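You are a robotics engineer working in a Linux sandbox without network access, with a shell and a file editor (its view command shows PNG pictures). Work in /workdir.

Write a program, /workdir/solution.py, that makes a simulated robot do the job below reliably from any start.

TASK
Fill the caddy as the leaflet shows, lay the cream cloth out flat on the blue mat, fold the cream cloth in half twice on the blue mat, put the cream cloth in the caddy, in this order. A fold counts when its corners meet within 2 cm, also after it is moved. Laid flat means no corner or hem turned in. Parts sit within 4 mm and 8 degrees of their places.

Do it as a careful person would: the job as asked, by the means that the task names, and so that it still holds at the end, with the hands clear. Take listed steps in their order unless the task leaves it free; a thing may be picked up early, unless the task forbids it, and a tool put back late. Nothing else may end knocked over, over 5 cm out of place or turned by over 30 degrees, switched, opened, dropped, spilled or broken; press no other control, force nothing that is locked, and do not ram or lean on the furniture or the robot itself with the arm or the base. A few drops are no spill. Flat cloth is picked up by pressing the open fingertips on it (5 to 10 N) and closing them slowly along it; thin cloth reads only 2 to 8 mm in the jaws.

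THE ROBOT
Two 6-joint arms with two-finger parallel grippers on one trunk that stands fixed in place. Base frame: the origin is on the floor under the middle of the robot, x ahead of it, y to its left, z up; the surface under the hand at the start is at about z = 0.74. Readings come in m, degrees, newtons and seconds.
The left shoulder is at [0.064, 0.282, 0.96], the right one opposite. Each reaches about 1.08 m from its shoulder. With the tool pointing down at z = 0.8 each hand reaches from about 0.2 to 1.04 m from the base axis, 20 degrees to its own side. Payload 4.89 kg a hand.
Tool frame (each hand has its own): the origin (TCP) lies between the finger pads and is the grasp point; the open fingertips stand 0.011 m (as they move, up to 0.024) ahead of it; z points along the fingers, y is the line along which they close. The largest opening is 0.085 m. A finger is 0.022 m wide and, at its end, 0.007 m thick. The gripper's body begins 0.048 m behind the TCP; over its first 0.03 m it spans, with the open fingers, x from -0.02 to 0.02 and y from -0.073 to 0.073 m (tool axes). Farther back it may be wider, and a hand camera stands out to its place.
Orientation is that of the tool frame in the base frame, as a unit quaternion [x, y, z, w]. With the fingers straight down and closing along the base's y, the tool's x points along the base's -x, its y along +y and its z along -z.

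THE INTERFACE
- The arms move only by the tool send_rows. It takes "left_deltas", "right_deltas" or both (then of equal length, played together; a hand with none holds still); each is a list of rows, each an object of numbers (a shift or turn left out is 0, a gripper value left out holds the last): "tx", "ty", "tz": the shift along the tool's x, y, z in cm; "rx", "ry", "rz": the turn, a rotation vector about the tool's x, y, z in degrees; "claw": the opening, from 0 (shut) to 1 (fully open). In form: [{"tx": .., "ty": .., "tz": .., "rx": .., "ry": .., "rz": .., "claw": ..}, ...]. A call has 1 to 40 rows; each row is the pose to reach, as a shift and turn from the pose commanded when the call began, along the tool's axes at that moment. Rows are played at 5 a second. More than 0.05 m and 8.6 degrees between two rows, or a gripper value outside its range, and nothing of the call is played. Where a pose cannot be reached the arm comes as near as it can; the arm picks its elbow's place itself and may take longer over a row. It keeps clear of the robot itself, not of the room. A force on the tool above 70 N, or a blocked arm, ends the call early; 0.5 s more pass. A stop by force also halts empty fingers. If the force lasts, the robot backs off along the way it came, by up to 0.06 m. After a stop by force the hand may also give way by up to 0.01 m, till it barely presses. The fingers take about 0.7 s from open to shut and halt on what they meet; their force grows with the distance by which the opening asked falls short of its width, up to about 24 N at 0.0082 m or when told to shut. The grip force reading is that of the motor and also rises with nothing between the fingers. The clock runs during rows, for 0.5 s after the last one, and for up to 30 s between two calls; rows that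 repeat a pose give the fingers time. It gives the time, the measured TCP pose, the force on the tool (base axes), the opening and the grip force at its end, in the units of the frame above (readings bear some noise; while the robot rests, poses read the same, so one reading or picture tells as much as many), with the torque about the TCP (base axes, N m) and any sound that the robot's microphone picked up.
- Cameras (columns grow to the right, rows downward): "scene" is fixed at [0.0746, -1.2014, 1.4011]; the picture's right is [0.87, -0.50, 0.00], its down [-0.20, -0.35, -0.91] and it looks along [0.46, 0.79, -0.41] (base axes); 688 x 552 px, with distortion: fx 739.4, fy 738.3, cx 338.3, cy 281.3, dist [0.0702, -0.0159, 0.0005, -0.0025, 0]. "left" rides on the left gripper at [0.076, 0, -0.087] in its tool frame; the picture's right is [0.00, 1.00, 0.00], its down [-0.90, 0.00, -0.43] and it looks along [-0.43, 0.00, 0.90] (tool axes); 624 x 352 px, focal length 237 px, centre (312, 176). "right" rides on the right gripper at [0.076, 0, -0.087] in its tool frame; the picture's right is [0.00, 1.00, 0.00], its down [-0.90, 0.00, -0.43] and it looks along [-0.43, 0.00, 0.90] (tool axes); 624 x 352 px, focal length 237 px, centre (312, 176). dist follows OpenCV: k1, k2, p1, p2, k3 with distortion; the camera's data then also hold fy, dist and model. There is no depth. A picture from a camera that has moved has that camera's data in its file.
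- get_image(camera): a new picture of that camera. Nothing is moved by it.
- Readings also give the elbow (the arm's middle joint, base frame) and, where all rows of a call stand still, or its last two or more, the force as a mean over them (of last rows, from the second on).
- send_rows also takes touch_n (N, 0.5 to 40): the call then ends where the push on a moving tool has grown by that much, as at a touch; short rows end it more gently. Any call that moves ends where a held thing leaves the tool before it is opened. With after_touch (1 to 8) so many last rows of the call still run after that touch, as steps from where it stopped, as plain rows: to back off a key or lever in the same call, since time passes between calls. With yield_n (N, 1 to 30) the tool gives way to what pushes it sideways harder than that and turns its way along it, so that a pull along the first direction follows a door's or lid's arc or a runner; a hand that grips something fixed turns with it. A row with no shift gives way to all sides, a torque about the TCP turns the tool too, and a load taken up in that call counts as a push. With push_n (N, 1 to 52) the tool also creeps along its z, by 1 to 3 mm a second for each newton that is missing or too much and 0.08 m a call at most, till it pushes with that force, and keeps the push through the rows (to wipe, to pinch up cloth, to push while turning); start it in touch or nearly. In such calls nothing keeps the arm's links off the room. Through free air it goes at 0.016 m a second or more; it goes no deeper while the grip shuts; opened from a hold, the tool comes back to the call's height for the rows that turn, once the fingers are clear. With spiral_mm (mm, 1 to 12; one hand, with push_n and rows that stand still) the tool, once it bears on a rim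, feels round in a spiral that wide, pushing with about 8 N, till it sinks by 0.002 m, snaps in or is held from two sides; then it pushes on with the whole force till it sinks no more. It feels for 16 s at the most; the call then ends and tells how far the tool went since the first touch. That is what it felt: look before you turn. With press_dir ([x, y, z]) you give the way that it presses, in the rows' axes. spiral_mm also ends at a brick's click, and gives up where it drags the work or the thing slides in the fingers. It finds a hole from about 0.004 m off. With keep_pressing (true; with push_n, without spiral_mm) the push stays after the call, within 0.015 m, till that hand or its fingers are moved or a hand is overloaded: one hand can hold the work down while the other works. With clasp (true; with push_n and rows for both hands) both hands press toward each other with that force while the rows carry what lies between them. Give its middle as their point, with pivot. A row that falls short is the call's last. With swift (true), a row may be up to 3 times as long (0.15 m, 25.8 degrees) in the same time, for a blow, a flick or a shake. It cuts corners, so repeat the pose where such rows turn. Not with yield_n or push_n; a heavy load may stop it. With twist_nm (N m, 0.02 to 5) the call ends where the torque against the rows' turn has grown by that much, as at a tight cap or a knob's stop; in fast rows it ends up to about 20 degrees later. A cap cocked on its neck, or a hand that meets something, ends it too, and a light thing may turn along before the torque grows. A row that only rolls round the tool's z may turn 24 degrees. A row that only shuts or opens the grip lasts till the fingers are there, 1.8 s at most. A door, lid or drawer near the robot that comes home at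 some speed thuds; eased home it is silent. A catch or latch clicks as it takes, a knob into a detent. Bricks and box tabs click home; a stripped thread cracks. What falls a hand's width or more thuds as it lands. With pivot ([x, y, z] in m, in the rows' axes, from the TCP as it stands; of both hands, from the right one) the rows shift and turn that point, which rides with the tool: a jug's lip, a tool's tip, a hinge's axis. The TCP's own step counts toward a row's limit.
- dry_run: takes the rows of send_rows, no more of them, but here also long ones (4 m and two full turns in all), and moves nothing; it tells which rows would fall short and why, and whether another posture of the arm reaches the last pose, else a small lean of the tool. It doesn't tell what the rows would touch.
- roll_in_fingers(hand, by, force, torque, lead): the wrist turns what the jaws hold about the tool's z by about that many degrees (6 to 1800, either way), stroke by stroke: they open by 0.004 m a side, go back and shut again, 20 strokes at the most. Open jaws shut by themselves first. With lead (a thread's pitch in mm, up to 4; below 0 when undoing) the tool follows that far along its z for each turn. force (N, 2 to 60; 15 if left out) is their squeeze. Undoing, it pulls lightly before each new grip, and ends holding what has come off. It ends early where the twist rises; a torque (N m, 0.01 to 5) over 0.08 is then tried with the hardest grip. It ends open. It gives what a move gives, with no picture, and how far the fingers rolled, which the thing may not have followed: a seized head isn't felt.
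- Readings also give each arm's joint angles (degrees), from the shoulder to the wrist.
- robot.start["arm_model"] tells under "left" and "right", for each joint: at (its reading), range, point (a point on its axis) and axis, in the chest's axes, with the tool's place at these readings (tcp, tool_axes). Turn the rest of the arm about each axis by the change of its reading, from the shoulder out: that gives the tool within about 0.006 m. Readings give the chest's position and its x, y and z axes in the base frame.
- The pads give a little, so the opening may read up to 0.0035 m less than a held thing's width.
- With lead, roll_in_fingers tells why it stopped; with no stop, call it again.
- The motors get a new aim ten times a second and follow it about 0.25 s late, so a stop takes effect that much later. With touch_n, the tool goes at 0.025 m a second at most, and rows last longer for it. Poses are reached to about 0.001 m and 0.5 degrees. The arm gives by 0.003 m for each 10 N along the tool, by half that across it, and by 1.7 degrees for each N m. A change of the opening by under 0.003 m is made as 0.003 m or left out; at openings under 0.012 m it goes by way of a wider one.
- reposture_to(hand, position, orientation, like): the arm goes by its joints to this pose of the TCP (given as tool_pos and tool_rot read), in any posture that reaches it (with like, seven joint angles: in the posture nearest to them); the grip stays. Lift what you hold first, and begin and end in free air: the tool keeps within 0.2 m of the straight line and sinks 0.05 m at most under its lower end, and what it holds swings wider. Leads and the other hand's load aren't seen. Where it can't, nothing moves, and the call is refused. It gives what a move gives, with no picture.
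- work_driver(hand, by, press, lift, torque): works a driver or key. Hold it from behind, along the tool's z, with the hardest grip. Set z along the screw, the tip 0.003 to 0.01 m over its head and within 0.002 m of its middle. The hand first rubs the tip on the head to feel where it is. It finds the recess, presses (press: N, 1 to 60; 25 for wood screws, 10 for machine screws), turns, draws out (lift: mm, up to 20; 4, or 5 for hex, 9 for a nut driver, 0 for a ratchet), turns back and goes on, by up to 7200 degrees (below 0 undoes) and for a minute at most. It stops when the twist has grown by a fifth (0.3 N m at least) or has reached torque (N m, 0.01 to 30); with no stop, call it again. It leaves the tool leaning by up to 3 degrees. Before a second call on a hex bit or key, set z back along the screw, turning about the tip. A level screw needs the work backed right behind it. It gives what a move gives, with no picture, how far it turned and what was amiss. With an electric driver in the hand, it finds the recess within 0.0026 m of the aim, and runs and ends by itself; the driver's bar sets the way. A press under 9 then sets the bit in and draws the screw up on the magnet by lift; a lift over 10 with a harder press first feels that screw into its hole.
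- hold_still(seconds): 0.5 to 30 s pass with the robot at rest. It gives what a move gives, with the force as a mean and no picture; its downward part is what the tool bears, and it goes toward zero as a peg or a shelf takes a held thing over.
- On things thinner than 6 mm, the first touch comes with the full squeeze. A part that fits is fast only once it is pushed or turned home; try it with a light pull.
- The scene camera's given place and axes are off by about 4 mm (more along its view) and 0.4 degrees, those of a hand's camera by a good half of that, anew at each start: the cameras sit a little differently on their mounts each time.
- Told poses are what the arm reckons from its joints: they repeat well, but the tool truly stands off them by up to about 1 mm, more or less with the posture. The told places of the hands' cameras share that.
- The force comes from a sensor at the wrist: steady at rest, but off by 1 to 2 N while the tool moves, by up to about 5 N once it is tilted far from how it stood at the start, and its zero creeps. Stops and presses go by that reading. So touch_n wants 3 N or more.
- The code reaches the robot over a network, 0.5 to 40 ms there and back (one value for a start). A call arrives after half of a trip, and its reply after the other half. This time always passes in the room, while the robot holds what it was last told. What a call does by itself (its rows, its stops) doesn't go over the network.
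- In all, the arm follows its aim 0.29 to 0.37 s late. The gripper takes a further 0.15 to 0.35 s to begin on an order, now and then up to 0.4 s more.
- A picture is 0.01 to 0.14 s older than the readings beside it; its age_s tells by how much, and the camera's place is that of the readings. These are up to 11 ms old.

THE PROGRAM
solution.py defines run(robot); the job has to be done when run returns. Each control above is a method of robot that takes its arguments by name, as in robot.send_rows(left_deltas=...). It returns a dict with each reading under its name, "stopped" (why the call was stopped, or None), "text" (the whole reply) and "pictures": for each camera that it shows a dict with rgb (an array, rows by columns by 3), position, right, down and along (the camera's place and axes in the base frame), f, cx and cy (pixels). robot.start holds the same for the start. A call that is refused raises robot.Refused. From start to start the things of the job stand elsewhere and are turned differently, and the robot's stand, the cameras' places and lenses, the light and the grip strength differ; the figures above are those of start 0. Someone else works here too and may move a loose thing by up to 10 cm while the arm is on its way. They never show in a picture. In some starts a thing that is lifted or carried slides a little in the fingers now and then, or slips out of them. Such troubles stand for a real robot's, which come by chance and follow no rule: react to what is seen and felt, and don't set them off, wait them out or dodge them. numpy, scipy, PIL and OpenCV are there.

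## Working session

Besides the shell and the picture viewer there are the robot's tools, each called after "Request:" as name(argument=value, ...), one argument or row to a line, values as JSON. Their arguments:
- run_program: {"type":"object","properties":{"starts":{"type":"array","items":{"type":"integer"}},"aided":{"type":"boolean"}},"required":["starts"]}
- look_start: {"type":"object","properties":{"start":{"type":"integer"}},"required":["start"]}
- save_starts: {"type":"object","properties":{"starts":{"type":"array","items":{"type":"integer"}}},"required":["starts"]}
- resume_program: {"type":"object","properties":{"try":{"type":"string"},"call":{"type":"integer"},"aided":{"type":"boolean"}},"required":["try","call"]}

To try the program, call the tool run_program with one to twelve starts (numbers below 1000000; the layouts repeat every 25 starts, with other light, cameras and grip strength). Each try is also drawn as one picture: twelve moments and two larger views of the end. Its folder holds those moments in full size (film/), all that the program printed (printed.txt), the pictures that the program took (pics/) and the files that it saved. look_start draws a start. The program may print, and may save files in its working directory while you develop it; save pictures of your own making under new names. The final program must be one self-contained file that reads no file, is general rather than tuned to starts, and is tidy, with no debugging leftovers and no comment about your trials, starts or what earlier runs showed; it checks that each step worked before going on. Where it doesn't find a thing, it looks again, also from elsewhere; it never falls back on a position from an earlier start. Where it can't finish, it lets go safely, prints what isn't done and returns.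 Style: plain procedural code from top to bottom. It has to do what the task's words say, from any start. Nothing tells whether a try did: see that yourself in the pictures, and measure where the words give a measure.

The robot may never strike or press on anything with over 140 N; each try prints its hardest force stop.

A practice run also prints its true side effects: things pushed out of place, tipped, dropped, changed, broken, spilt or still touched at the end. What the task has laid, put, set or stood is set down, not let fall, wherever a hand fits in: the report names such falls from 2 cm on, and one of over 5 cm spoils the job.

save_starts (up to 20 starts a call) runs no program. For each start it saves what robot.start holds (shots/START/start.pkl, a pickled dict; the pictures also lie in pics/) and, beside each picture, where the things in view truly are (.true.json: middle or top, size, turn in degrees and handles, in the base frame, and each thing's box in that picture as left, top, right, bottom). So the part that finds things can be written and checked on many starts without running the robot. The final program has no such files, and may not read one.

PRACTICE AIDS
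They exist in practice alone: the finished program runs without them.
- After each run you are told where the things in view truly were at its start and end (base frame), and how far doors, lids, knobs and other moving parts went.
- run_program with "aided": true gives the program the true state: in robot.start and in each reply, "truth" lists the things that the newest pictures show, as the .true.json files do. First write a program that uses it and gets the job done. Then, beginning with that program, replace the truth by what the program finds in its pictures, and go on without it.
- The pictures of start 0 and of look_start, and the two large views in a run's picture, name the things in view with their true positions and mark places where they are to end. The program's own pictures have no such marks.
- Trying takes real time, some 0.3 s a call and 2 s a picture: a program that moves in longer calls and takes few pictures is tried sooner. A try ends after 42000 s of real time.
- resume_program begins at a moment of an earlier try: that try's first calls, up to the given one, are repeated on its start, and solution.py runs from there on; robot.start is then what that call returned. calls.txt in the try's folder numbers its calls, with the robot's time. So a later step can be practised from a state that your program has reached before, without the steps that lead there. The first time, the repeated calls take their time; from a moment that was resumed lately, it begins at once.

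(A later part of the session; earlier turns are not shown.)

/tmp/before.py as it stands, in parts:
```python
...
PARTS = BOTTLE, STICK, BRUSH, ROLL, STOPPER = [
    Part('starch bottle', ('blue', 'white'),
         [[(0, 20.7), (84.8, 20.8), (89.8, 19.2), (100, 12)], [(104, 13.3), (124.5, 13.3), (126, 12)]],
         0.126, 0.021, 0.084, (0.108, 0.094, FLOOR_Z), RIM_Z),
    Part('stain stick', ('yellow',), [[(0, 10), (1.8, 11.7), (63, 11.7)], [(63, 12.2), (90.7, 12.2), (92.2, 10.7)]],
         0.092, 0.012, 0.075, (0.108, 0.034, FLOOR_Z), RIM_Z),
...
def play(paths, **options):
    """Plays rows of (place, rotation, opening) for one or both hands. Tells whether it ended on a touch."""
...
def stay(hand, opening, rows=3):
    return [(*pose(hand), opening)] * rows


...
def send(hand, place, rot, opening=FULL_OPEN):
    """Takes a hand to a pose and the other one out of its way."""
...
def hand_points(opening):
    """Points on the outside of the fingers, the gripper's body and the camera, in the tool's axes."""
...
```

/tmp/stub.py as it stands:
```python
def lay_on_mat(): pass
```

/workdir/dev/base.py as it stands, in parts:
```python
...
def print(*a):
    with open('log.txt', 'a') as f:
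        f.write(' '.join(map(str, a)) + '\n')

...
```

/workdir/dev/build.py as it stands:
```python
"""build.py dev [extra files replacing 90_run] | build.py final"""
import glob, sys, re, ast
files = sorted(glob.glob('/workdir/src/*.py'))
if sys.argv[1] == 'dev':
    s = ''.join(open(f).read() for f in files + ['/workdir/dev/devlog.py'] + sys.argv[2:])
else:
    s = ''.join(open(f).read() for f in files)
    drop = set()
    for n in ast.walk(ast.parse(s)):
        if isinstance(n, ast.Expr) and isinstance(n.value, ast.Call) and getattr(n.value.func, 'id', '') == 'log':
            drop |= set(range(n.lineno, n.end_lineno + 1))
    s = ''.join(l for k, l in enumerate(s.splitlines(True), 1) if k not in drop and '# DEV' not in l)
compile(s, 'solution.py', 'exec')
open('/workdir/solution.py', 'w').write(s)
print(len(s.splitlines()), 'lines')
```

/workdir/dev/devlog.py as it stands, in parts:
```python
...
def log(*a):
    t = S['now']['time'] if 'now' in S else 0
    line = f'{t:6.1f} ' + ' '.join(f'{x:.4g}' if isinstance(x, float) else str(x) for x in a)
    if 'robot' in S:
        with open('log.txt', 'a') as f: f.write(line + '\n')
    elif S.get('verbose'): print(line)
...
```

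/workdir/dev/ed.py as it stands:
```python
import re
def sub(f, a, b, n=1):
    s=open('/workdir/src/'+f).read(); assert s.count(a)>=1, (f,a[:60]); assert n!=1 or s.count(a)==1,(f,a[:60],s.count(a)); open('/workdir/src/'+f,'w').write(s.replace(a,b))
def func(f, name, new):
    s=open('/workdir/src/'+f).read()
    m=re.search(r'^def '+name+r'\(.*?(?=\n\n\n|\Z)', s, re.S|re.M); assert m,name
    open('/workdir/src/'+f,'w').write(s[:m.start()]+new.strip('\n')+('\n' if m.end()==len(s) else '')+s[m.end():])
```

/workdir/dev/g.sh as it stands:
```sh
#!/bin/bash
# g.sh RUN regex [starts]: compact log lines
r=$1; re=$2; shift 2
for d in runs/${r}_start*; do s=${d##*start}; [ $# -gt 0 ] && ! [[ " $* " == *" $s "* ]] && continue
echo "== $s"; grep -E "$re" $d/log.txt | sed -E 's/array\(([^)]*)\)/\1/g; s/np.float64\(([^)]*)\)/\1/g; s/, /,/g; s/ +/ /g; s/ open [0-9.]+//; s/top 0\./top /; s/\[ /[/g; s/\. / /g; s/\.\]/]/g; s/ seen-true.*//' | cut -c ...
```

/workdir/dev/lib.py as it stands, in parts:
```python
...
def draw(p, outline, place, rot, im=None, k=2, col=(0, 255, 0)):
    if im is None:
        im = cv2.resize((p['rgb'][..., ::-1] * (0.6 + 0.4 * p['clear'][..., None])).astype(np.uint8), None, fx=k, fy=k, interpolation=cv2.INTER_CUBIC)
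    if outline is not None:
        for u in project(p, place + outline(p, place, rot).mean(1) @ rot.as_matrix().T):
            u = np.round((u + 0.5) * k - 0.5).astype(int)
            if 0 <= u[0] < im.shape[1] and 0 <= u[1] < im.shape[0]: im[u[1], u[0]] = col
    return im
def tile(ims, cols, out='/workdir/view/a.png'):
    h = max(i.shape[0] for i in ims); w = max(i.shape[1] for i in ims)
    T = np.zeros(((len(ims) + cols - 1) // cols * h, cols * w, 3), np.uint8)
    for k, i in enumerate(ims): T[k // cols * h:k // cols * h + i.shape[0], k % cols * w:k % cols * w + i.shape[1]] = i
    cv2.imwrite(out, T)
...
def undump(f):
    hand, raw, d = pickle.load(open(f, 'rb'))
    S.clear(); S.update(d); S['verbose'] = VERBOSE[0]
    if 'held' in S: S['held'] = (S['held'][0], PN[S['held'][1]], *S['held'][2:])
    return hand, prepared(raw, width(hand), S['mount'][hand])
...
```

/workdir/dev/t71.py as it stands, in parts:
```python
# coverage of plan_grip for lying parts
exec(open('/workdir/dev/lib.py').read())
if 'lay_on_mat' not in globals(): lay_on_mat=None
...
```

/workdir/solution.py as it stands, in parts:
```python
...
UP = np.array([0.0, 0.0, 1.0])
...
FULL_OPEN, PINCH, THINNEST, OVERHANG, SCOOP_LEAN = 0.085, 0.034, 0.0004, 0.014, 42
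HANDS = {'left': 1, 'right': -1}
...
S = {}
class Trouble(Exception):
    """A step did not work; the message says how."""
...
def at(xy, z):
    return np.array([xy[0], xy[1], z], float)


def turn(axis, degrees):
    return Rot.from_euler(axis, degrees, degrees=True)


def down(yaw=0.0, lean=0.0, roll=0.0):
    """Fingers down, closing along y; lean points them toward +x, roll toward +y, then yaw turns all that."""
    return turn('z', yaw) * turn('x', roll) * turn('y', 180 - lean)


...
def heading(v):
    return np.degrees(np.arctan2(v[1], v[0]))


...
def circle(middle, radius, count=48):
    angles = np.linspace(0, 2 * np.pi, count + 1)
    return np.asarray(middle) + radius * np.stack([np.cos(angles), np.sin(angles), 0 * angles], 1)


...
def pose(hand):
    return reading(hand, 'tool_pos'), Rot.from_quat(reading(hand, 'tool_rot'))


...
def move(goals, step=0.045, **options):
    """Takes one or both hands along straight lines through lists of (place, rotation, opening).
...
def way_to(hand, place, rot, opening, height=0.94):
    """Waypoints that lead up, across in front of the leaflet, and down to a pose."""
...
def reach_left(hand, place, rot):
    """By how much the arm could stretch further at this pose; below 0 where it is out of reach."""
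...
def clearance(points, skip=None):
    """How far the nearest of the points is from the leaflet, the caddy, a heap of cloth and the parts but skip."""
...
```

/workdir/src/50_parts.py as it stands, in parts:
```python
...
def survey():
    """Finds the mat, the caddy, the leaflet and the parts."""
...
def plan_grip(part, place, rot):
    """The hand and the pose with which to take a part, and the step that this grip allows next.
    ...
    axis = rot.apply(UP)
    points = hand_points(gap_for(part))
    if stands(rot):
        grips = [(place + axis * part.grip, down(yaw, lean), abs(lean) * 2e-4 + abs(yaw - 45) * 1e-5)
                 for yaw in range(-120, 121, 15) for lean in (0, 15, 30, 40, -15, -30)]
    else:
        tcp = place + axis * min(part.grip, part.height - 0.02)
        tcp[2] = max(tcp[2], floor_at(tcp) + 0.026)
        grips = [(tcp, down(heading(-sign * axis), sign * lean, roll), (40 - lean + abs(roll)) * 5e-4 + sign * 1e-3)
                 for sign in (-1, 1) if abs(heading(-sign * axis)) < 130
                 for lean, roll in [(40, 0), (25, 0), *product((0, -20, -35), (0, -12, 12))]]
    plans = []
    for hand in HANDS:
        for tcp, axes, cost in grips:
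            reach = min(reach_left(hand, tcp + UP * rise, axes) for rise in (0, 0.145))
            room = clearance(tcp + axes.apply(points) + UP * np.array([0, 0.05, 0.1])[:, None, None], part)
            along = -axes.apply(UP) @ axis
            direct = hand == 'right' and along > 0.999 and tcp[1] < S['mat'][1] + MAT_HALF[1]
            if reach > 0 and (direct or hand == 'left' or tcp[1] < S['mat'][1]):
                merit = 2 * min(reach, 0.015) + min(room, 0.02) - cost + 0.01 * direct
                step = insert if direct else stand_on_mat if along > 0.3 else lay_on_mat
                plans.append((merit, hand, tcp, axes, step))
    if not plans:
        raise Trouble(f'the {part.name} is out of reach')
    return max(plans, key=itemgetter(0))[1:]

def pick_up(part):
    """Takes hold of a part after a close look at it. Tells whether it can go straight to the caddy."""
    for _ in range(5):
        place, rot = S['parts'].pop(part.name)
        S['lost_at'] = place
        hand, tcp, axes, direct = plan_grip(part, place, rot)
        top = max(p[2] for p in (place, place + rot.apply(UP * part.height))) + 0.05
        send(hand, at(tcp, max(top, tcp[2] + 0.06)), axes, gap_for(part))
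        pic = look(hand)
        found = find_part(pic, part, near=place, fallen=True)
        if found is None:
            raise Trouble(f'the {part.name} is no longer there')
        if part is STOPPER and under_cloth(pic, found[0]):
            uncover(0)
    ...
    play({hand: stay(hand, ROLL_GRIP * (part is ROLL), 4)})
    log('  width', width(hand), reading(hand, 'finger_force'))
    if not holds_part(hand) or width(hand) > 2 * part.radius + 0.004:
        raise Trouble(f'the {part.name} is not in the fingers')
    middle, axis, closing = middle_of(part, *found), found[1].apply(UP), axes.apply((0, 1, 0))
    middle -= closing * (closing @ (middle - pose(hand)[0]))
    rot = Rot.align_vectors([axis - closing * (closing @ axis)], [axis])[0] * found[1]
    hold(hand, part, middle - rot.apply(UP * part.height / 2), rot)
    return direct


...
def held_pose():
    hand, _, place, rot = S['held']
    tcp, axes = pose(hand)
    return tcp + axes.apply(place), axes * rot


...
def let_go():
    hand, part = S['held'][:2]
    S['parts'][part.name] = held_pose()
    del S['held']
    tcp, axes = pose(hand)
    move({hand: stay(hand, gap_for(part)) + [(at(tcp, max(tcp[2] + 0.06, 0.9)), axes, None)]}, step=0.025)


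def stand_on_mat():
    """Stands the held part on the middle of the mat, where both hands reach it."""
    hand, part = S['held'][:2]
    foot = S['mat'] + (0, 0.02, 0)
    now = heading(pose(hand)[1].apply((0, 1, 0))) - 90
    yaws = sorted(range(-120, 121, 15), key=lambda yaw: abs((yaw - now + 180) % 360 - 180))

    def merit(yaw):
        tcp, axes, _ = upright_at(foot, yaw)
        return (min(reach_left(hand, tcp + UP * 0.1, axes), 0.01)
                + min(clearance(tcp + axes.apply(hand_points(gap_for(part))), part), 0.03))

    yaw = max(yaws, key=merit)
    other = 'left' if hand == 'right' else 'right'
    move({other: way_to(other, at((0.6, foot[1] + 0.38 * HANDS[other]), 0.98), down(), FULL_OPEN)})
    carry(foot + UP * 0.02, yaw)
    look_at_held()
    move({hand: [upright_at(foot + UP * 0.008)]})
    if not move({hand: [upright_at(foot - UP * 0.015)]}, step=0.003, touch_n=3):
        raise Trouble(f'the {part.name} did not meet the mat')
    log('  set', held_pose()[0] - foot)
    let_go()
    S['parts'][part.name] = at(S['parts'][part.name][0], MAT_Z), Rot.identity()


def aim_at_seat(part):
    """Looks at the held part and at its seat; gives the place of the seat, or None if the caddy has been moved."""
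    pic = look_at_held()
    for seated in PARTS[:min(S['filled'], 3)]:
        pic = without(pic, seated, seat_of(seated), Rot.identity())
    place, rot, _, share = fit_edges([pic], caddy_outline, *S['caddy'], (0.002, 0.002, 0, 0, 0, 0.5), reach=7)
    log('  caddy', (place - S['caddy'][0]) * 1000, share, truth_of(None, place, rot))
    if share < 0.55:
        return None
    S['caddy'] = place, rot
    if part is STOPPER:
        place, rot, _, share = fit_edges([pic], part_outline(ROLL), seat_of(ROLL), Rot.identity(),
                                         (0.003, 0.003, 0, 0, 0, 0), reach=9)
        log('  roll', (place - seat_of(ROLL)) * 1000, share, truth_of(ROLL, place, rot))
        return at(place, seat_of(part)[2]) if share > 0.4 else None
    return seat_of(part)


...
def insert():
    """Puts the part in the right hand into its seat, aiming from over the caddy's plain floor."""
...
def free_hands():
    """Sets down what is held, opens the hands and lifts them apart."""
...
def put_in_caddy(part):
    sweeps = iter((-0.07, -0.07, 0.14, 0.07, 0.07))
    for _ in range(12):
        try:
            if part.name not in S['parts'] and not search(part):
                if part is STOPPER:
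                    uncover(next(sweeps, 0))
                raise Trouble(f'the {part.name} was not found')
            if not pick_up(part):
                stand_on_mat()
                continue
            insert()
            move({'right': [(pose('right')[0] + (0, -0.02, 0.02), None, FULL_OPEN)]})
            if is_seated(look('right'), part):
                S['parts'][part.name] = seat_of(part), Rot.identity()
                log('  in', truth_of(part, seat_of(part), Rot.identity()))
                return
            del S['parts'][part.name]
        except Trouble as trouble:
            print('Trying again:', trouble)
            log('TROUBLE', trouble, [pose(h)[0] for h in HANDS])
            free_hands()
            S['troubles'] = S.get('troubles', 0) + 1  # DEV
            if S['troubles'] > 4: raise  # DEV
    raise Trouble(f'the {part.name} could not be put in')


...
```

```bash
cd /workdir; python3 - <<'E'
exec(open('/workdir/dev/ed.py').read())
P='50_parts.py'
sub(P,"""        grips = [(tcp, down(heading(-sign * axis), sign * lean, roll), (40 - lean + abs(roll)) * 5e-4 + sign * 1e-3)
""","""        grips = [(tcp + UP * abs(roll) * 4e-4, down(heading(-sign * axis), sign * lean, roll),
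                  (40 - lean + 2 * abs(roll)) * 5e-4 + sign * 1e-3)
""")
sub(P,"along > 0.999 and","along > 0.99 and")
sub(P,'''"""Takes hold of a part after a close look at it. Tells whether it can go straight to the caddy."""''','''"""Takes hold of a part after a close look at it. Gives the step that the grip allows next."""''')
sub(P,"hand, tcp, axes, direct = plan_grip(part, place, rot)","hand, tcp, axes, step = plan_grip(part, place, rot)\n        log('  grip', hand, step.__name__, tcp, 'z', axes.apply(UP), 'yaw', heading(axes.apply((0, 1, 0))) - 90)")
sub(P,"    return direct\n","    return step\n")
sub(P,"""            if not pick_up(part):
                stand_on_mat()
                continue
            insert()
""","""            step = pick_up(part)
            step()
            if step is not insert:
                continue
""")
sub(P,"""def aim_at_seat(part):""",'''def lay_on_mat():
    """Lays the held part on the mat with its top toward the robot, where a grip that can stand it up is in reach."""
    hand, part = S['held'][:2]
    (tcp, axes), axis = pose(hand), held_pose()[1].apply(UP)
    goal = at(S['mat'][:2] + (-0.06, 0.02), tcp[2] + 0.015)
    twists = [turn('z', yaw + 90 - heading(axes.apply((0, 1, 0)))) for yaw in range(-120, 121, 15)]
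    axes = max(twists, key=lambda twist: min(reach_left(hand, goal + UP * 0.12, twist * axes), 0.01)
               - 0.01 * max(twist.apply(axis)[0], -0.5) - 0.001 * twist.magnitude()) * axes
    for height in (0.8, 0.85, 0.9):
        way = way_to(hand, goal, axes, None, height)
        if clearance(np.linspace(way[0][0], way[2][0], 30)[:, None] + circle(-0.026 * UP, 0.1, 24), part) > 0.012:
            break
    clear_the_mat_for(hand)
    move({hand: way}, step=0.03)
    if not move({hand: [(goal - UP * 0.03, None, None)]}, step=0.003, touch_n=3):
        raise Trouble(f'the {part.name} did not meet the mat')
    log('  laid', height, held_pose()[0], held_pose()[1].apply(UP))
    let_go()


def aim_at_seat(part):''')
sub(P,"""    yaw = max(yaws, key=merit)
    other = 'left' if hand == 'right' else 'right'
    move({other: way_to(other, at((0.6, foot[1] + 0.38 * HANDS[other]), 0.98), down(), FULL_OPEN)})
""","""    yaw = max(yaws, key=merit)
    clear_the_mat_for(hand)
""")
sub(P,"""def stand_on_mat():""","""def clear_the_mat_for(hand):
    other = 'left' if hand == 'right' else 'right'
    move({other: way_to(other, at((0.6, S['mat'][1] + 0.02 + 0.38 * HANDS[other]), 0.98), down(), FULL_OPEN)})


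def stand_on_mat():""")
E
cat > dev/s8.py <<'E'

# resume with the first two parts in the caddy; stops after the brush
def run(robot):
    S.clear()
    S.update(robot=robot, now=robot.start, mount={hand: np.zeros(6) for hand in HANDS}, parts={}, filled=2, done=0)
    free_hands()
    survey()
    S['parts'].pop(BRUSH.name, None)
    log('PART', BRUSH.name)
    put_in_caddy(BRUSH)
    print('brush in')
E
python3 dev/build.py dev dev/s8.py
```

```text
1690 lines
```

Request:
resume_program(
  try="106_start337",
  call=97,
  aided=true,
)

```text
start 337: the program ran to its end; ended at 328 s after 100 calls; force stops 0; side effects: none; picture: runs/107_start337/film.png
truly, at the start (base frame, m): blue starch bottle middle [0.741, 0.278, 0.803], turned -4.0 degrees; yellow stain stick middle [0.724, 0.197, 0.786], turned -21.0 degrees; round clothes brush middle [0.916, 0.401, 0.793], turned -78.0 degrees; green lint roll middle [0.827, 0.376, 0.79], turned -71.0 degrees; cream cloth middle [0.569, 0.336, 0.741], its own corners [[0.445, 0.515, 0.716], [0.442, 0.177, 0.707], [0.702, 0.164, 0.741], [0.695, 0.502, 0.741]], 94% lying open; blue mat top [0.675, -0.055, 0.744], turned -90.0 degrees; caddy top [0.623, -0.425, 0.744], turned -90.0 degrees; caddy middle [0.66, -0.425, 0.772], turned -90.0 degrees
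truly, at the end (base frame, m): blue starch bottle middle [0.768, -0.332, 0.808], turned 48.0 degrees; yellow stain stick middle [0.769, -0.39, 0.791], turned 26.0 degrees; round clothes brush middle [0.768, -0.452, 0.798], turned -67.0 degrees; green lint roll middle [0.827, 0.376, 0.79], turned -71.0 degrees; cream cloth middle [0.569, 0.336, 0.741], its own corners [[0.445, 0.515, 0.716], [0.442, 0.177, 0.707], [0.702, 0.164, 0.741], [0.695, 0.502, 0.741]], 94% lying open; blue mat top [0.675, -0.055, 0.744], turned -90.0 degrees; caddy top [0.623, -0.425, 0.744], turned -90.0 degrees; caddy middle [0.66, -0.425, 0.772], turned -90.0 degrees; leaflet middle [1.009, -0.211, 0.873], turned -101.0 degrees
Trying again: stopped in row 5 (left hand): the held thing left the tool; the commanded pose is now the measured one
brush in
```

```bash
cd /workdir; W=190 bash dev/g.sh 107 'PART|saw|grip|close|width|laid|carry|set|TROUBLE|down| in |held'
```

```text
== 337
 211.9 saw lint roll [0.8287 0.3758 0.74 ] [-0.0002 -0.0007 1 ]
 219.2 PART clothes brush
 226.0 saw clothes brush [0.7928 0.1985 0.7604] [0.7456 -0.6664 0.0013]
 226.0 grip left lay_on_mat [0.8562 0.1419 0.77 ] z [0 -0 -1] yaw -41.79
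 229.8 close [0.7951 0.1969 0.7606] shift [0.0018 -0.002 0.0003] axis [0.7382 -0.6745 0.0022] | err [0.2 -0.8 -0.3] tilt 85
 235.1 width 0.0376 30.9
 242.4 laid 0.8 [0.6588 0.0379 0.7639] [-0.5079 -0.8614 -0.003 ]
 245.4 grip left stand_on_mat [0.6157 -0.0353 0.77 ] z [0.3264 0.5537 -0.766 ] yaw -120.5
 248.6 close [0.6588 0.0379 0.7643] shift [0.0001 -0.0001 0.0006] axis [-0.5056 -0.8628 0.001 ] | err [1 -0.9 1.4] tilt 88
 253.9 width 0.0372 30.8
 254.7 carry 0.02
 256.1 TROUBLE stopped in row 5 (left hand): the held thing left the tool; the commanded pose is now the measured one [[0.6236,-0.0202, 0.8341],[0.5997,-0.4153, 0.9804]]
 279.3 saw clothes brush [0.6527 0.026 0.7643] [-0.5123 -0.8588 0.0012]
 279.3 grip left stand_on_mat [0.6091 -0.047 0.77 ] z [0.3293 0.552 -0.766 ] yaw -120.8
 285.3 close [0.651 0.0264 0.7643] shift [-0.0012 0.0001 -0 ] axis [-0.5038 -0.8638 0.0014] | err [0.3 -1.4 1.4] tilt 88
 291.4 width 0.0376 30.8
 293.4 carry 0.02
 298.2 held [-0.3872 1.0312 -0.665 ] [0.01 -0.0023 0.9999] | err [2.2 1.8 -0.2] tilt 2
 300.7 set [0.0009 0.0002 0.0003]
 302.9 grip right insert [0.6772 -0.0351 0.829 ] z [0 0 -1] yaw 45
 308.7 close [0.6732 -0.0396 0.744 ] shift [-0.0039 -0.0046 -0 ] axis [0.0018 -0.0011 1 ] | err [-0.7 -1.7 -0 ] tilt 0
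 314.4 width 0.038 30.9
 314.4 carry 0.02
 319.4 held [-0.7134 -0.0074 0.1397] [0.003 -0.0078 1 ] | err [0.8 -1.3 -0.2] tilt 1
 324.2 down True -7.003e-05 [-0.1 -1.1 0.9] [0.16 -0.04 0.05]
 327.9 in | err [0.5 -1.6 0 ] tilt 0
```

```bash
cd /workdir; cat > dev/c5.py <<'E'

# topples far parts away from the robot, then puts them in; no cloth steps
def topple(part):
    place, _ = S['parts'][part.name]
    if place[0] < 0.76: return
    best = None
    pref = [0, 40, -40, 80, -80][(int(os.getcwd().split('start')[-1]) + PARTS.index(part)) % 5]
    for h in range(-90, 91, 10):
        d = turn('z', h).apply((1, 0, 0))
        body = place + d * np.linspace(0.02, part.height + 0.04, 8)[:, None, None] + circle((0, 0, 0.02), part.radius, 8)
        for lean in (0, 20, 35):
            rot = down(h, lean) if abs(h) < 50 else down(0, lean)
            a, b = (place + UP * (part.height - 0.012) + d * s - rot.apply(UP * 0.024) for s in (-part.radius - 0.025, 0.045))
            room = min(clearance(body, part), clearance(np.array([p + rot.apply(hand_points(0)) for p in (a, b)]), part))
            if room > 0.02 and min(reach_left('left', p + UP * 0.05, rot) for p in (a, b)) > 0.005 and body[..., 0].max() < S['mat'][0] + 0.4:
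                m = -abs(h - pref) - lean * 0.1
                if best is None or m > best[0]: best = m, h, a, b, rot
    if best is None: return
    _, h, a, b, rot = best
    send('left', a + UP * 0.05, rot, 0)
    play({'left': stay('left', 0, 4)})
    try:
        move({'left': [(a, None, None), (b, None, None), (b + UP * 0.06, None, None)]}, step=0.012)
    except Trouble as t:
        log('topple trouble', t)
    log('TOPPLED', part.name, h)
    S['lost_at'] = place
    del S['parts'][part.name]
def run(robot):
    S.clear()
    S.update(robot=robot, now=robot.start, mount={hand: np.zeros(6) for hand in HANDS}, parts={}, filled=0, done=0)
    survey()
    for part in PARTS[:4]:
        log('PART', part.name)
        topple(part)
        S['troubles'] = 0
        try:
            put_in_caddy(part)
        except Trouble as t:
            print('FAILED', part.name, t); return
        S['filled'] += 1
    print('four in')
E
python3 dev/build.py dev dev/c5.py
```

```text
1721 lines
```

Request:
run_program(
  starts=[401,402,403,406,409,410,414,417,418,420],
  aided=true,
)

```text
start 401: the program ran to its end; ended at 112 s after 63 calls; force stops 0; side effects: none; picture: runs/108_start401/film.png
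truly, at the start (base frame, m): blue starch bottle middle [0.764, 0.367, 0.803], turned 92.0 degrees; yellow stain stick middle [0.902, 0.242, 0.786], turned 147.0 degrees; round clothes brush middle [0.96, 0.225, 0.793], turned -110.0 degrees; green lint roll middle [0.907, 0.462, 0.79], turned 139.0 degrees; orange stopper middle [0.849, 0.361, 0.752], turned -87.0 degrees; cream cloth middle [0.571, 0.369, 0.739], its own corners [[0.441, 0.545, 0.711], [0.441, 0.204, 0.714], [0.708, 0.199, 0.746], [0.704, 0.54, 0.741]], 99% lying open; blue mat top [0.675, -0.005, 0.744], turned -90.0 degrees; caddy top [0.623, -0.375, 0.744], turned -90.0 degrees; caddy middle [0.66, -0.375, 0.772], turned -90.0 degrees; leaflet middle [1.024, -0.075, 0.873], turned -96.0 degrees
truly, at the end (base frame, m): blue starch bottle middle [0.797, 0.436, 0.761], turned 155.0 degrees; yellow stain stick middle [0.902, 0.242, 0.786], turned 147.0 degrees; round clothes brush middle [0.96, 0.225, 0.793], turned -110.0 degrees; green lint roll middle [0.907, 0.462, 0.79], turned 139.0 degrees; orange stopper middle [0.849, 0.361, 0.752], turned -87.0 degrees; cream cloth middle [0.571, 0.369, 0.739], its own corners [[0.441, 0.545, 0.711], [0.441, 0.204, 0.714], [0.708, 0.199, 0.746], [0.704, 0.54, 0.741]], 99% lying open; blue mat top [0.675, -0.005, 0.744], turned -90.0 degrees; caddy top [0.623, -0.375, 0.744], turned -90.0 degrees; caddy middle [0.66, -0.375, 0.772], turned -90.0 degrees
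Trying again: the starch bottle is no longer there
Trying again: the starch bottle is no longer there
Trying again: the starch bottle is no longer there
Trying again: the starch bottle is no longer there
Trying again: the starch bottle is no longer there
FAILED starch bottle the starch bottle is no longer there

start 402: the program ran to its end; ended at 103 s after 61 calls; force stops 0; side effects: none; picture: runs/108_start402/film.png
truly, at the start (base frame, m): blue starch bottle middle [0.777, 0.313, 0.803], turned -34.0 degrees; yellow stain stick middle [0.881, 0.375, 0.786], turned 103.0 degrees; round clothes brush middle [0.865, 0.235, 0.793], turned -140.0 degrees; green lint roll middle [1.036, 0.256, 0.79], turned 7.0 degrees; orange stopper middle [0.704, 0.453, 0.752], turned 163.0 degrees; cream cloth middle [0.638, 0.274, 0.752], its own corners [[0.55, 0.393, 0.743], [0.557, 0.166, 0.741], [0.689, 0.156, 0.741], [0.715, 0.388, 0.741]], 41% lying open; blue mat top [0.725, -0.055, 0.744], turned -90.0 degrees; caddy top [0.673, -0.425, 0.744], turned -90.0 degrees; caddy middle [0.71, -0.425, 0.772], turned -90.0 degrees; leaflet middle [1.06, -0.077, 0.873], turned -89.0 degrees
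truly, at the end (base frame, m): blue starch bottle middle [0.855, 0.306, 0.761], turned -95.0 degrees; yellow stain stick middle [0.881, 0.375, 0.786], turned 103.0 degrees; round clothes brush middle [0.866, 0.237, 0.793], turned -141.0 degrees; green lint roll middle [1.036, 0.256, 0.79], turned 7.0 degrees; orange stopper middle [0.704, 0.453, 0.752], turned 163.0 degrees; cream cloth middle [0.638, 0.274, 0.752], its own corners [[0.55, 0.393, 0.743], [0.557, 0.166, 0.741], [0.689, 0.156, 0.741], [0.715, 0.388, 0.741]], 41% lying open; blue mat top [0.725, -0.055, 0.744], turned -90.0 degrees; caddy top [0.673, -0.425, 0.744], turned -90.0 degrees; caddy middle [0.71, -0.425, 0.772], turned -90.0 degrees; leaflet middle [1.06, -0.077, 0.873], turned -89.0 degrees
Trying again: the starch bottle is no longer there
Trying again: the starch bottle is no longer there
Trying again: the starch bottle is no longer there
Trying again: the starch bottle is no longer there
Trying again: the starch bottle is no longer there
FAILED starch bottle the starch bottle is no longer there

start 403: the program ran to its end; ended at 291 s after 150 calls; force stops 0; side effects: none; picture: runs/108_start403/film.png
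truly, at the start (base frame, m): blue starch bottle middle [0.954, 0.144, 0.803], turned -94.0 degrees; yellow stain stick middle [0.859, 0.247, 0.786], turned 133.0 degrees; round clothes brush middle [0.648, 0.442, 0.793], turned -176.0 degrees; green lint roll middle [0.838, 0.319, 0.79], turned -29.0 degrees; orange stopper middle [0.938, 0.276, 0.752], turned 30.0 degrees; cream cloth middle [0.638, 0.274, 0.752], its own corners [[0.55, 0.393, 0.743], [0.557, 0.166, 0.741], [0.689, 0.156, 0.741], [0.715, 0.388, 0.741]], 41% lying open; blue mat top [0.725, -0.055, 0.744], turned -90.0 degrees; caddy top [0.673, -0.425, 0.744], turned -90.0 degrees
truly, at the end (base frame, m): blue starch bottle middle [0.817, -0.332, 0.808], turned -33.0 degrees; yellow stain stick middle [0.817, -0.39, 0.791], turned 178.0 degrees; round clothes brush middle [0.818, -0.452, 0.798], turned -132.0 degrees; green lint roll middle [0.821, -0.516, 0.795], turned 90.0 degrees; orange stopper middle [0.938, 0.276, 0.752], turned 30.0 degrees; cream cloth middle [0.638, 0.274, 0.752], its own corners [[0.55, 0.393, 0.743], [0.557, 0.166, 0.741], [0.689, 0.156, 0.741], [0.715, 0.388, 0.741]], 41% lying open; blue mat top [0.725, -0.055, 0.744], turned -90.0 degrees; caddy top [0.673, -0.425, 0.744], turned -90.0 degrees; caddy middle [0.71, -0.425, 0.772], turned -90.0 degrees
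Trying again: stopped in row 25 (left hand): the held thing left the tool; the commanded pose is now the measured one
four in

start 406: the program ran to its end; ended at 67 s after 46 calls; force stops 0; side effects: none; picture: runs/108_start406/film.png
truly, at the start (base frame, m): blue starch bottle middle [1.03, 0.228, 0.803], turned 91.0 degrees; yellow stain stick middle [0.815, 0.379, 0.786], turned 153.0 degrees; round clothes brush middle [0.958, 0.242, 0.793], turned 84.0 degrees; green lint roll middle [0.954, 0.357, 0.79], turned 74.0 degrees; orange stopper middle [0.817, 0.234, 0.752], turned -113.0 degrees; cream cloth middle [0.666, 0.322, 0.739], its own corners [[0.543, 0.481, 0.688], [0.544, 0.143, 0.73], [0.819, 0.182, 0.742], [0.781, 0.501, 0.741]], 93% lying open; blue mat top [0.775, -0.055, 0.744], turned -90.0 degrees; caddy top [0.723, -0.425, 0.744], turned -90.0 degrees; caddy middle [0.76, -0.425, 0.772], turned -90.0 degrees
truly, at the end (base frame, m): blue starch bottle middle [1.084, 0.283, 0.761], turned 135.0 degrees; yellow stain stick middle [0.815, 0.379, 0.786], turned 153.0 degrees; round clothes brush middle [0.958, 0.242, 0.793], turned 84.0 degrees; green lint roll middle [0.954, 0.357, 0.79], turned 74.0 degrees; orange stopper middle [0.817, 0.234, 0.752], turned -113.0 degrees; cream cloth middle [0.666, 0.322, 0.739], its own corners [[0.543, 0.481, 0.688], [0.544, 0.143, 0.73], [0.819, 0.182, 0.742], [0.781, 0.501, 0.741]], 93% lying open; blue mat top [0.775, -0.055, 0.744], turned -90.0 degrees; caddy top [0.723, -0.425, 0.744], turned -90.0 degrees; caddy middle [0.76, -0.425, 0.772], turned -90.0 degrees
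Trying again: the starch bottle is out of reach
Trying again: the starch bottle is out of reach
Trying again: the starch bottle is out of reach
Trying again: the starch bottle is out of reach
Trying again: the starch bottle is out of reach
FAILED starch bottle the starch bottle is out of reach

start 409: the program ran to its end; ended at 162 s after 77 calls; force stops 0; side effects: none; picture: runs/108_start409/film.png
truly, at the start (base frame, m): blue starch bottle middle [0.924, 0.105, 0.803], turned -161.0 degrees; yellow stain stick middle [0.784, 0.079, 0.786], turned 73.0 degrees; round clothes brush middle [0.828, 0.219, 0.793], turned -81.0 degrees; green lint roll middle [0.817, 0.144, 0.79], turned 40.0 degrees; orange stopper middle [0.915, 0.241, 0.752], turned -5.0 degrees; cream cloth middle [0.639, 0.214, 0.74], its own corners [[0.511, 0.404, 0.741], [0.489, 0.065, 0.719], [0.758, 0.03, 0.745], [0.791, 0.369, 0.741]], 100% lying open; blue mat top [0.725, -0.155, 0.744], turned -90.0 degrees; caddy top [0.673, -0.525, 0.744], turned -90.0 degrees; caddy middle [0.71, -0.525, 0.772], turned -90.0 degrees; leaflet middle [1.049, -0.188, 0.873], turned -94.0 degrees
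truly, at the end (base frame, m): blue starch bottle middle [0.931, 0.028, 0.761], turned -174.0 degrees; yellow stain stick middle [0.784, 0.079, 0.786], turned 73.0 degrees; round clothes brush middle [0.828, 0.219, 0.793], turned -81.0 degrees; green lint roll middle [0.817, 0.144, 0.79], turned 40.0 degrees; orange stopper middle [0.915, 0.241, 0.752], turned -5.0 degrees; cream cloth middle [0.639, 0.214, 0.74], its own corners [[0.511, 0.404, 0.741], [0.489, 0.065, 0.719], [0.758, 0.03, 0.745], [0.791, 0.369, 0.741]], 100% lying open; blue mat top [0.725, -0.155, 0.744], turned -90.0 degrees; caddy top [0.673, -0.525, 0.744], turned -90.0 degrees; leaflet middle [1.049, -0.188, 0.873], turned -94.0 degrees; caddy middle [0.71, -0.525, 0.772], turned -90.0 degrees
Trying again: the starch bottle is no longer there
Trying again: the starch bottle is no longer there
Trying again: the starch bottle is no longer there
Trying again: the starch bottle is no longer there
Trying again: the starch bottle is no longer there
FAILED starch bottle the starch bottle is no longer there

start 410: the program ran to its end; ended at 148 s after 86 calls; force stops 0; side effects: none; picture: runs/108_start410/film.png
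truly, at the start (base frame, m): blue starch bottle middle [0.935, 0.313, 0.803], turned -83.0 degrees; yellow stain stick middle [0.968, 0.056, 0.786], turned -118.0 degrees; round clothes brush middle [0.963, 0.159, 0.793], turned -173.0 degrees; green lint roll middle [0.853, 0.287, 0.79], turned 57.0 degrees; orange stopper middle [0.831, 0.208, 0.752], turned -70.0 degrees; cream cloth middle [0.591, 0.257, 0.741], its own corners [[0.437, 0.417, 0.719], [0.464, 0.078, 0.741], [0.745, 0.101, 0.746], [0.709, 0.44, 0.741]], 100% lying open; blue mat top [0.675, -0.105, 0.744], turned -90.0 degrees; caddy top [0.623, -0.475, 0.744], turned -90.0 degrees; caddy middle [0.66, -0.475, 0.772], turned -90.0 degrees; leaflet middle [1.0, -0.237, 0.873], turned -109.0 degrees
truly, at the end (base frame, m): blue starch bottle middle [0.768, -0.381, 0.808], turned -102.0 degrees; yellow stain stick middle [0.998, 0.095, 0.752], turned -37.0 degrees; round clothes brush middle [0.963, 0.159, 0.793], turned -173.0 degrees; green lint roll middle [0.853, 0.287, 0.79], turned 57.0 degrees; orange stopper middle [0.831, 0.208, 0.752], turned -70.0 degrees; cream cloth middle [0.591, 0.257, 0.741], its own corners [[0.437, 0.417, 0.719], [0.464, 0.078, 0.741], [0.745, 0.101, 0.746], [0.709, 0.44, 0.741]], 100% lying open; blue mat top [0.675, -0.105, 0.744], turned -90.0 degrees; caddy top [0.623, -0.475, 0.744], turned -90.0 degrees; caddy middle [0.66, -0.475, 0.772], turned -90.0 degrees
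Trying again: the stain stick is out of reach
Trying again: the stain stick is out of reach
Trying again: the stain stick is out of reach
Trying again: the stain stick is out of reach
Trying again: the stain stick is out of reach
FAILED stain stick the stain stick is out of reach

start 414: the program ran to its end; ended at 295 s after 150 calls; force stops 0; side effects: none; picture: runs/108_start414/film.png
truly, at the start (base frame, m): blue starch bottle middle [0.95, 0.272, 0.803], turned 148.0 degrees; yellow stain stick middle [0.709, 0.385, 0.786], turned 141.0 degrees; round clothes brush middle [0.723, 0.308, 0.794], turned -139.0 degrees; green lint roll middle [0.863, 0.305, 0.79], turned 80.0 degrees; orange stopper middle [0.772, 0.221, 0.752], turned 68.0 degrees; cream cloth middle [0.575, 0.284, 0.74], its own corners [[0.44, 0.448, 0.705], [0.443, 0.111, 0.733], [0.722, 0.126, 0.745], [0.696, 0.46, 0.741]], 99% lying open; blue mat top [0.675, -0.055, 0.744], turned -90.0 degrees; caddy top [0.623, -0.425, 0.744], turned -90.0 degrees
truly, at the end (base frame, m): blue starch bottle middle [0.768, -0.331, 0.808], turned 149.0 degrees; yellow stain stick middle [0.768, -0.391, 0.791], turned -173.0 degrees; round clothes brush middle [0.768, -0.452, 0.798], turned -96.0 degrees; green lint roll middle [0.771, -0.516, 0.795], turned -9.0 degrees; orange stopper middle [0.772, 0.221, 0.752], turned 68.0 degrees; cream cloth middle [0.575, 0.284, 0.74], its own corners [[0.44, 0.448, 0.705], [0.443, 0.111, 0.733], [0.722, 0.126, 0.745], [0.695, 0.462, 0.741]], 99% lying open; blue mat top [0.675, -0.055, 0.744], turned -90.0 degrees; caddy top [0.623, -0.425, 0.744], turned -90.0 degrees; caddy middle [0.66, -0.425, 0.772], turned -90.0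 degrees
four in

start 417: the program ran to its end; ended at 307 s after 157 calls; force stops 0; side effects: none; picture: runs/108_start417/film.png
truly, at the start (base frame, m): blue starch bottle middle [0.802, 0.309, 0.803], turned -172.0 degrees; yellow stain stick middle [0.894, 0.201, 0.786], turned -50.0 degrees; round clothes brush middle [0.726, 0.41, 0.793], turned 76.0 degrees; green lint roll middle [0.984, 0.277, 0.79], turned -79.0 degrees; orange stopper middle [0.809, 0.492, 0.752], turned 43.0 degrees; cream cloth middle [0.567, 0.41, 0.739], its own corners [[0.444, 0.597, 0.721], [0.445, 0.26, 0.693], [0.688, 0.229, 0.745], [0.715, 0.568, 0.741]], 96% lying open; blue mat top [0.675, 0.045, 0.744], turned -90.0 degrees; caddy top [0.623, -0.325, 0.744], turned -90.0 degrees; caddy middle [0.66, -0.325, 0.772], turned -90.0 degrees
truly, at the end (base frame, m): blue starch bottle middle [0.768, -0.231, 0.808], turned -91.0 degrees; yellow stain stick middle [0.768, -0.29, 0.791], turned -7.0 degrees; round clothes brush middle [0.769, -0.352, 0.798], turned 121.0 degrees; green lint roll middle [0.771, -0.416, 0.795], turned -18.0 degrees; orange stopper middle [0.809, 0.492, 0.752], turned 43.0 degrees; cream cloth middle [0.567, 0.41, 0.739], its own corners [[0.443, 0.597, 0.721], [0.445, 0.26, 0.693], [0.688, 0.229, 0.745], [0.715, 0.568, 0.741]], 96% lying open; blue mat top [0.675, 0.045, 0.744], turned -90.0 degrees; caddy top [0.623, -0.325, 0.744], turned -90.0 degrees; caddy middle [0.66, -0.325, 0.772], turned -90.0 degrees; leaflet middle [1.039, -0.092, 0.873], turned -89.0 degrees
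four in

start 418: the program ran to its end; ended at 105 s after 61 calls; force stops 0; side effects: none; picture: runs/108_start418/film.png
truly, at the start (base frame, m): blue starch bottle middle [0.941, 0.138, 0.803], turned 56.0 degrees; yellow stain stick middle [0.891, 0.354, 0.786], turned -137.0 degrees; round clothes brush middle [0.9, 0.267, 0.793], turned 124.0 degrees; green lint roll middle [0.96, 0.354, 0.79], turned 3.0 degrees; orange stopper middle [0.848, 0.174, 0.752], turned -172.0 degrees; cream cloth middle [0.667, 0.247, 0.739], its own corners [[0.544, 0.43, 0.715], [0.547, 0.09, 0.698], [0.795, 0.07, 0.745], [0.809, 0.411, 0.741]], 96% lying open; blue mat top [0.775, -0.105, 0.744], turned -90.0 degrees; caddy top [0.723, -0.475, 0.744], turned -90.0 degrees; caddy middle [0.76, -0.475, 0.772], turned -90.0 degrees
truly, at the end (base frame, m): blue starch bottle middle [0.974, 0.207, 0.761], turned -26.0 degrees; yellow stain stick middle [0.891, 0.354, 0.786], turned -137.0 degrees; round clothes brush middle [0.9, 0.267, 0.793], turned 124.0 degrees; green lint roll middle [0.96, 0.354, 0.79], turned 3.0 degrees; orange stopper middle [0.848, 0.174, 0.752], turned -172.0 degrees; cream cloth middle [0.667, 0.247, 0.739], its own corners [[0.544, 0.43, 0.715], [0.547, 0.09, 0.698], [0.795, 0.07, 0.745], [0.809, 0.411, 0.741]], 96% lying open; blue mat top [0.775, -0.105, 0.744], turned -90.0 degrees; caddy top [0.723, -0.475, 0.744], turned -90.0 degrees; caddy middle [0.76, -0.475, 0.772], turned -90.0 degrees; leaflet middle [1.132, -0.101, 0.873], turned -96.0 degrees
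Trying again: the starch bottle is no longer there
Trying again: the starch bottle is no longer there
Trying again: the starch bottle is no longer there
Trying again: the starch bottle is no longer there
Trying again: the starch bottle is no longer there
FAILED starch bottle the starch bottle is no longer there

start 420: the program ran to its end; ended at 230 s after 122 calls; force stops 0; side effects: none; picture: runs/108_start420/film.png
truly, at the start (base frame, m): blue starch bottle middle [0.93, 0.282, 0.803], turned 66.0 degrees; yellow stain stick middle [0.836, 0.348, 0.786], turned -12.0 degrees; round clothes brush middle [1.017, 0.3, 0.793], turned 179.0 degrees; green lint roll middle [0.861, 0.459, 0.79], turned 57.0 degrees; orange stopper middle [0.775, 0.333, 0.752], turned 77.0 degrees; cream cloth middle [0.623, 0.387, 0.74], its own corners [[0.493, 0.566, 0.716], [0.491, 0.226, 0.713], [0.757, 0.215, 0.745], [0.761, 0.555, 0.741]], 100% lying open; blue mat top [0.725, 0.045, 0.744], turned -90.0 degrees; caddy top [0.673, -0.325, 0.744], turned -90.0 degrees; caddy middle [0.71, -0.325, 0.772], turned -90.0 degrees
truly, at the end (base frame, m): blue starch bottle middle [0.818, -0.231, 0.808], turned 144.0 degrees; yellow stain stick middle [0.817, -0.29, 0.791], turned 89.0 degrees; round clothes brush middle [1.087, 0.365, 0.759], turned -32.0 degrees; green lint roll middle [0.861, 0.459, 0.79], turned 57.0 degrees; orange stopper middle [0.775, 0.333, 0.752], turned 77.0 degrees; cream cloth middle [0.623, 0.387, 0.74], its own corners [[0.493, 0.566, 0.716], [0.491, 0.226, 0.713], [0.757, 0.215, 0.745], [0.761, 0.555, 0.741]], 100% lying open; blue mat top [0.725, 0.045, 0.744], turned -90.0 degrees; caddy top [0.673, -0.325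, 0.744], turned -90.0 degrees; caddy middle [0.71, -0.325, 0.772], turned -90.0 degrees
Trying again: the clothes brush is out of reach
Trying again: the clothes brush is out of reach
Trying again: the clothes brush is out of reach
Trying again: the clothes brush is out of reach
Trying again: the clothes brush is out of reach
FAILED clothes brush the clothes brush is out of reach
```

```bash
cd /workdir; for s in 401 402 409 418; do W=150 bash dev/g.sh 108 'TOPPLED|saw st|fit st|grip|close|TROUBLE' $s | sed -n '1p;/TOPPLED/,$p' | head -10; done; W=130 bash dev/g.sh 108 'TOPPLED|grip left lay|laid' 403 410 414 417 420
cat > dev/t72.py <<'E'
exec(open('/workdir/dev/lib.py').read())
ims=[]
for s in sys.argv[2:]:
    f=sorted(glob.glob(f'/workdir/runs/{sys.argv[1]}_start{s}/d*pick_up.pkl'))[-1]
    hand,p=undump(f)
    ims.append(draw(p,None,None,None,k=1)); cv2.putText(ims[-1],s,(5,15),0,.5,(0,255,0))
tile(ims,2)
E
python3 dev/t72.py 108 401 402 409 418
```

```text
== 401
 59.3 TOPPLED starch bottle 60
 62.3 fit starch bottle 646.7 0.1845 [0.0004 0.0002 1 ]
 62.3 fit starch bottle 1548 0.8288 [0.4327 0.9015 -0.0007]
 62.3 saw starch bottle [0.7702 0.3789 0.7608] [0.4327 0.9015 -0.0007]
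 62.3 grip left lay_on_mat [0.8065 0.4546 0.766 ] z [0 0 -1] yaw 64.36
 67.0 fit starch bottle 7685 0.1927 [0.2713 0.9625 -0.0003]
 67.0 TROUBLE the starch bottle is no longer there [[0.8065,0.4542,0.826 ],[0.56 ,-0.3142, 0.979 ]]
 73.1 fit starch bottle 636.1 0.1942 [0.0001 0.0005 1 ]
 73.1 fit starch bottle 1544 0.8649 [0.4291 0.9033 -0.0008]
== 402
 58.7 TOPPLED starch bottle -10
 61.8 fit starch bottle 1039 0.42 [-0.0004 -0.0002 1 ]
 61.8 fit starch bottle 1362 0.8545 [0.9962 -0.0867 -0.0009]
 61.8 saw starch bottle [0.7926 0.3105 0.7609] [0.9962 -0.0867 -0.0009]
 61.8 grip left lay_on_mat [0.8763 0.3032 0.766 ] z [0 -0 -1] yaw -4.973
 65.2 fit starch bottle 6816 0.2056 [-1 0.0022 0.0001]
 65.2 TROUBLE the starch bottle is no longer there [[0.8773,0.3035,0.8262],[0.5612,-0.3668, 0.9797]]
 70.4 fit starch bottle 1027 0.3673 [0.0006 -0.0016 1 ]
 70.4 fit starch bottle 1378 0.8636 [0.9962 -0.0868 -0.001 ]
== 409
 55.6 TOPPLED starch bottle -90
 58.2 fit starch bottle 1488 0.3393 [-0.0025 -0.0002 1 ]
 58.2 fit starch bottle 2036 0.6486 [0.0931 -0.9957 -0.0002]
 58.2 saw starch bottle [0.9254 0.0893 0.7608] [0.0931 -0.9957 -0.0002]
 58.2 grip left lay_on_mat [0.9333 0.0057 0.7708] z [0.2264 -0.3223 -0.9192] yaw -84.66
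 64.6 fit starch bottle 1.276e+04 0.3263 [-0.0021 -0.0014 1 ]
 64.6 fit starch bottle 1.153e+04 0.284 [-0.0024 -1 -0.0004]
 64.6 close [0.9318 0.0612 0.7398] shift [0.0004 0.0345 0.042 ] axis [-0.0021 -0.0014 1 ] | err [0.7 33.1 41.8] tilt 90
 64.6 grip left stand_on_mat [0.9316 0.0611 0.8238] z [0.433 0.25 -0.866] yaw 30
== 418
 58.2 TOPPLED starch bottle 70
 60.9 fit starch bottle 736 0.3396 [-0.0007 -0.0006 1 ]
 60.9 fit starch bottle 1419 0.8113 [0.4282 0.9037 -0.001 ]
 60.9 saw starch bottle [0.9472 0.1516 0.7609] [0.4282 0.9037 -0.001 ]
 60.9 grip left lay_on_mat [0.9831 0.2275 0.7708] z [0.1879 -0.089 -0.9781] yaw 64.65
 64.5 fit starch bottle 6450 0.2263 [0.2649 0.9643 0.0002]
 64.5 TROUBLE the starch bottle is no longer there [[0.9837,0.2269,0.8307],[0.5599,-0.3778, 0.9787]]
 70.0 fit starch bottle 725 0.283 [-0.0003 -0.0001 1 ]
 70.0 fit starch bottle 1417 0.8476 [0.431 0.9024 -0.0008]
== 403
 62.1 TOPPLED starch bottle 60
 65.0 grip left lay_on_mat [1.0047 0.2278 0.7708] z [0.3471 0.1862 -0.9192] yaw 57.94
 83.4 laid 0.9 [0.7079 -0.1077 0.7656] [-0.4992 0.8665 -0.0018]
 234.8 TOPPLED lint roll 40
 238.3 grip left lay_on_mat [0.9328 0.3642 0.766 ] z [0 0 -1] yaw 25.54
== 410
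 59.2 TOPPLED starch bottle -50
 62.3 grip left lay_on_mat [0.9806 0.2255 0.766 ] z [0.1604 -0.3021 -0.9397] yaw -62.03
 81.5 laid 0.9 [0.6568 -0.0123 0.7647] [-0.4924 -0.8704 0.0017]
 140.6 TOPPLED stain stick 50
== 414
 62.1 TOPPLED starch bottle -80
 65.2 grip left lay_on_mat [0.9714 0.1755 0.766 ] z [0.119 -0.5611 -0.8192] yaw -78.02
 86.7 laid 0.9 [0.6567 0.0368 0.7651] [-0.4983 -0.867 -0.0015]
 240.8 TOPPLED lint roll -40
== 417
 61.7 TOPPLED starch bottle -80
 125.6 TOPPLED stain stick 80
 235.4 TOPPLED lint roll 70
 238.6 grip left lay_on_mat [0.9947 0.3817 0.7708] z [0.2066 -0.0236 -0.9781] yaw 83.49
 257.4 laid 0.8 [0.6581 -0.0053 0.7686] [-0.4977 0.8673 -0.0087]
== 420
 57.9 TOPPLED starch bottle 60
 60.8 grip left lay_on_mat [0.9839 0.3625 0.7708] z [0.1734 -0.1147 -0.9781] yaw 56.5
 80.1 laid 0.9 [0.7072 -0.0063 0.766 ] [-0.4958 0.8684 -0.0008]
 139.8 TOPPLED stain stick 40
 143.4 grip left lay_on_mat [0.8982 0.3863 0.766 ] z [0 0 -1] yaw 31.64
 162.0 laid 0.9 [0.6997 0.0039 0.7563] [-0.4962 0.8682 0.0005]
 221.9 TOPPLED clothes brush 60
```

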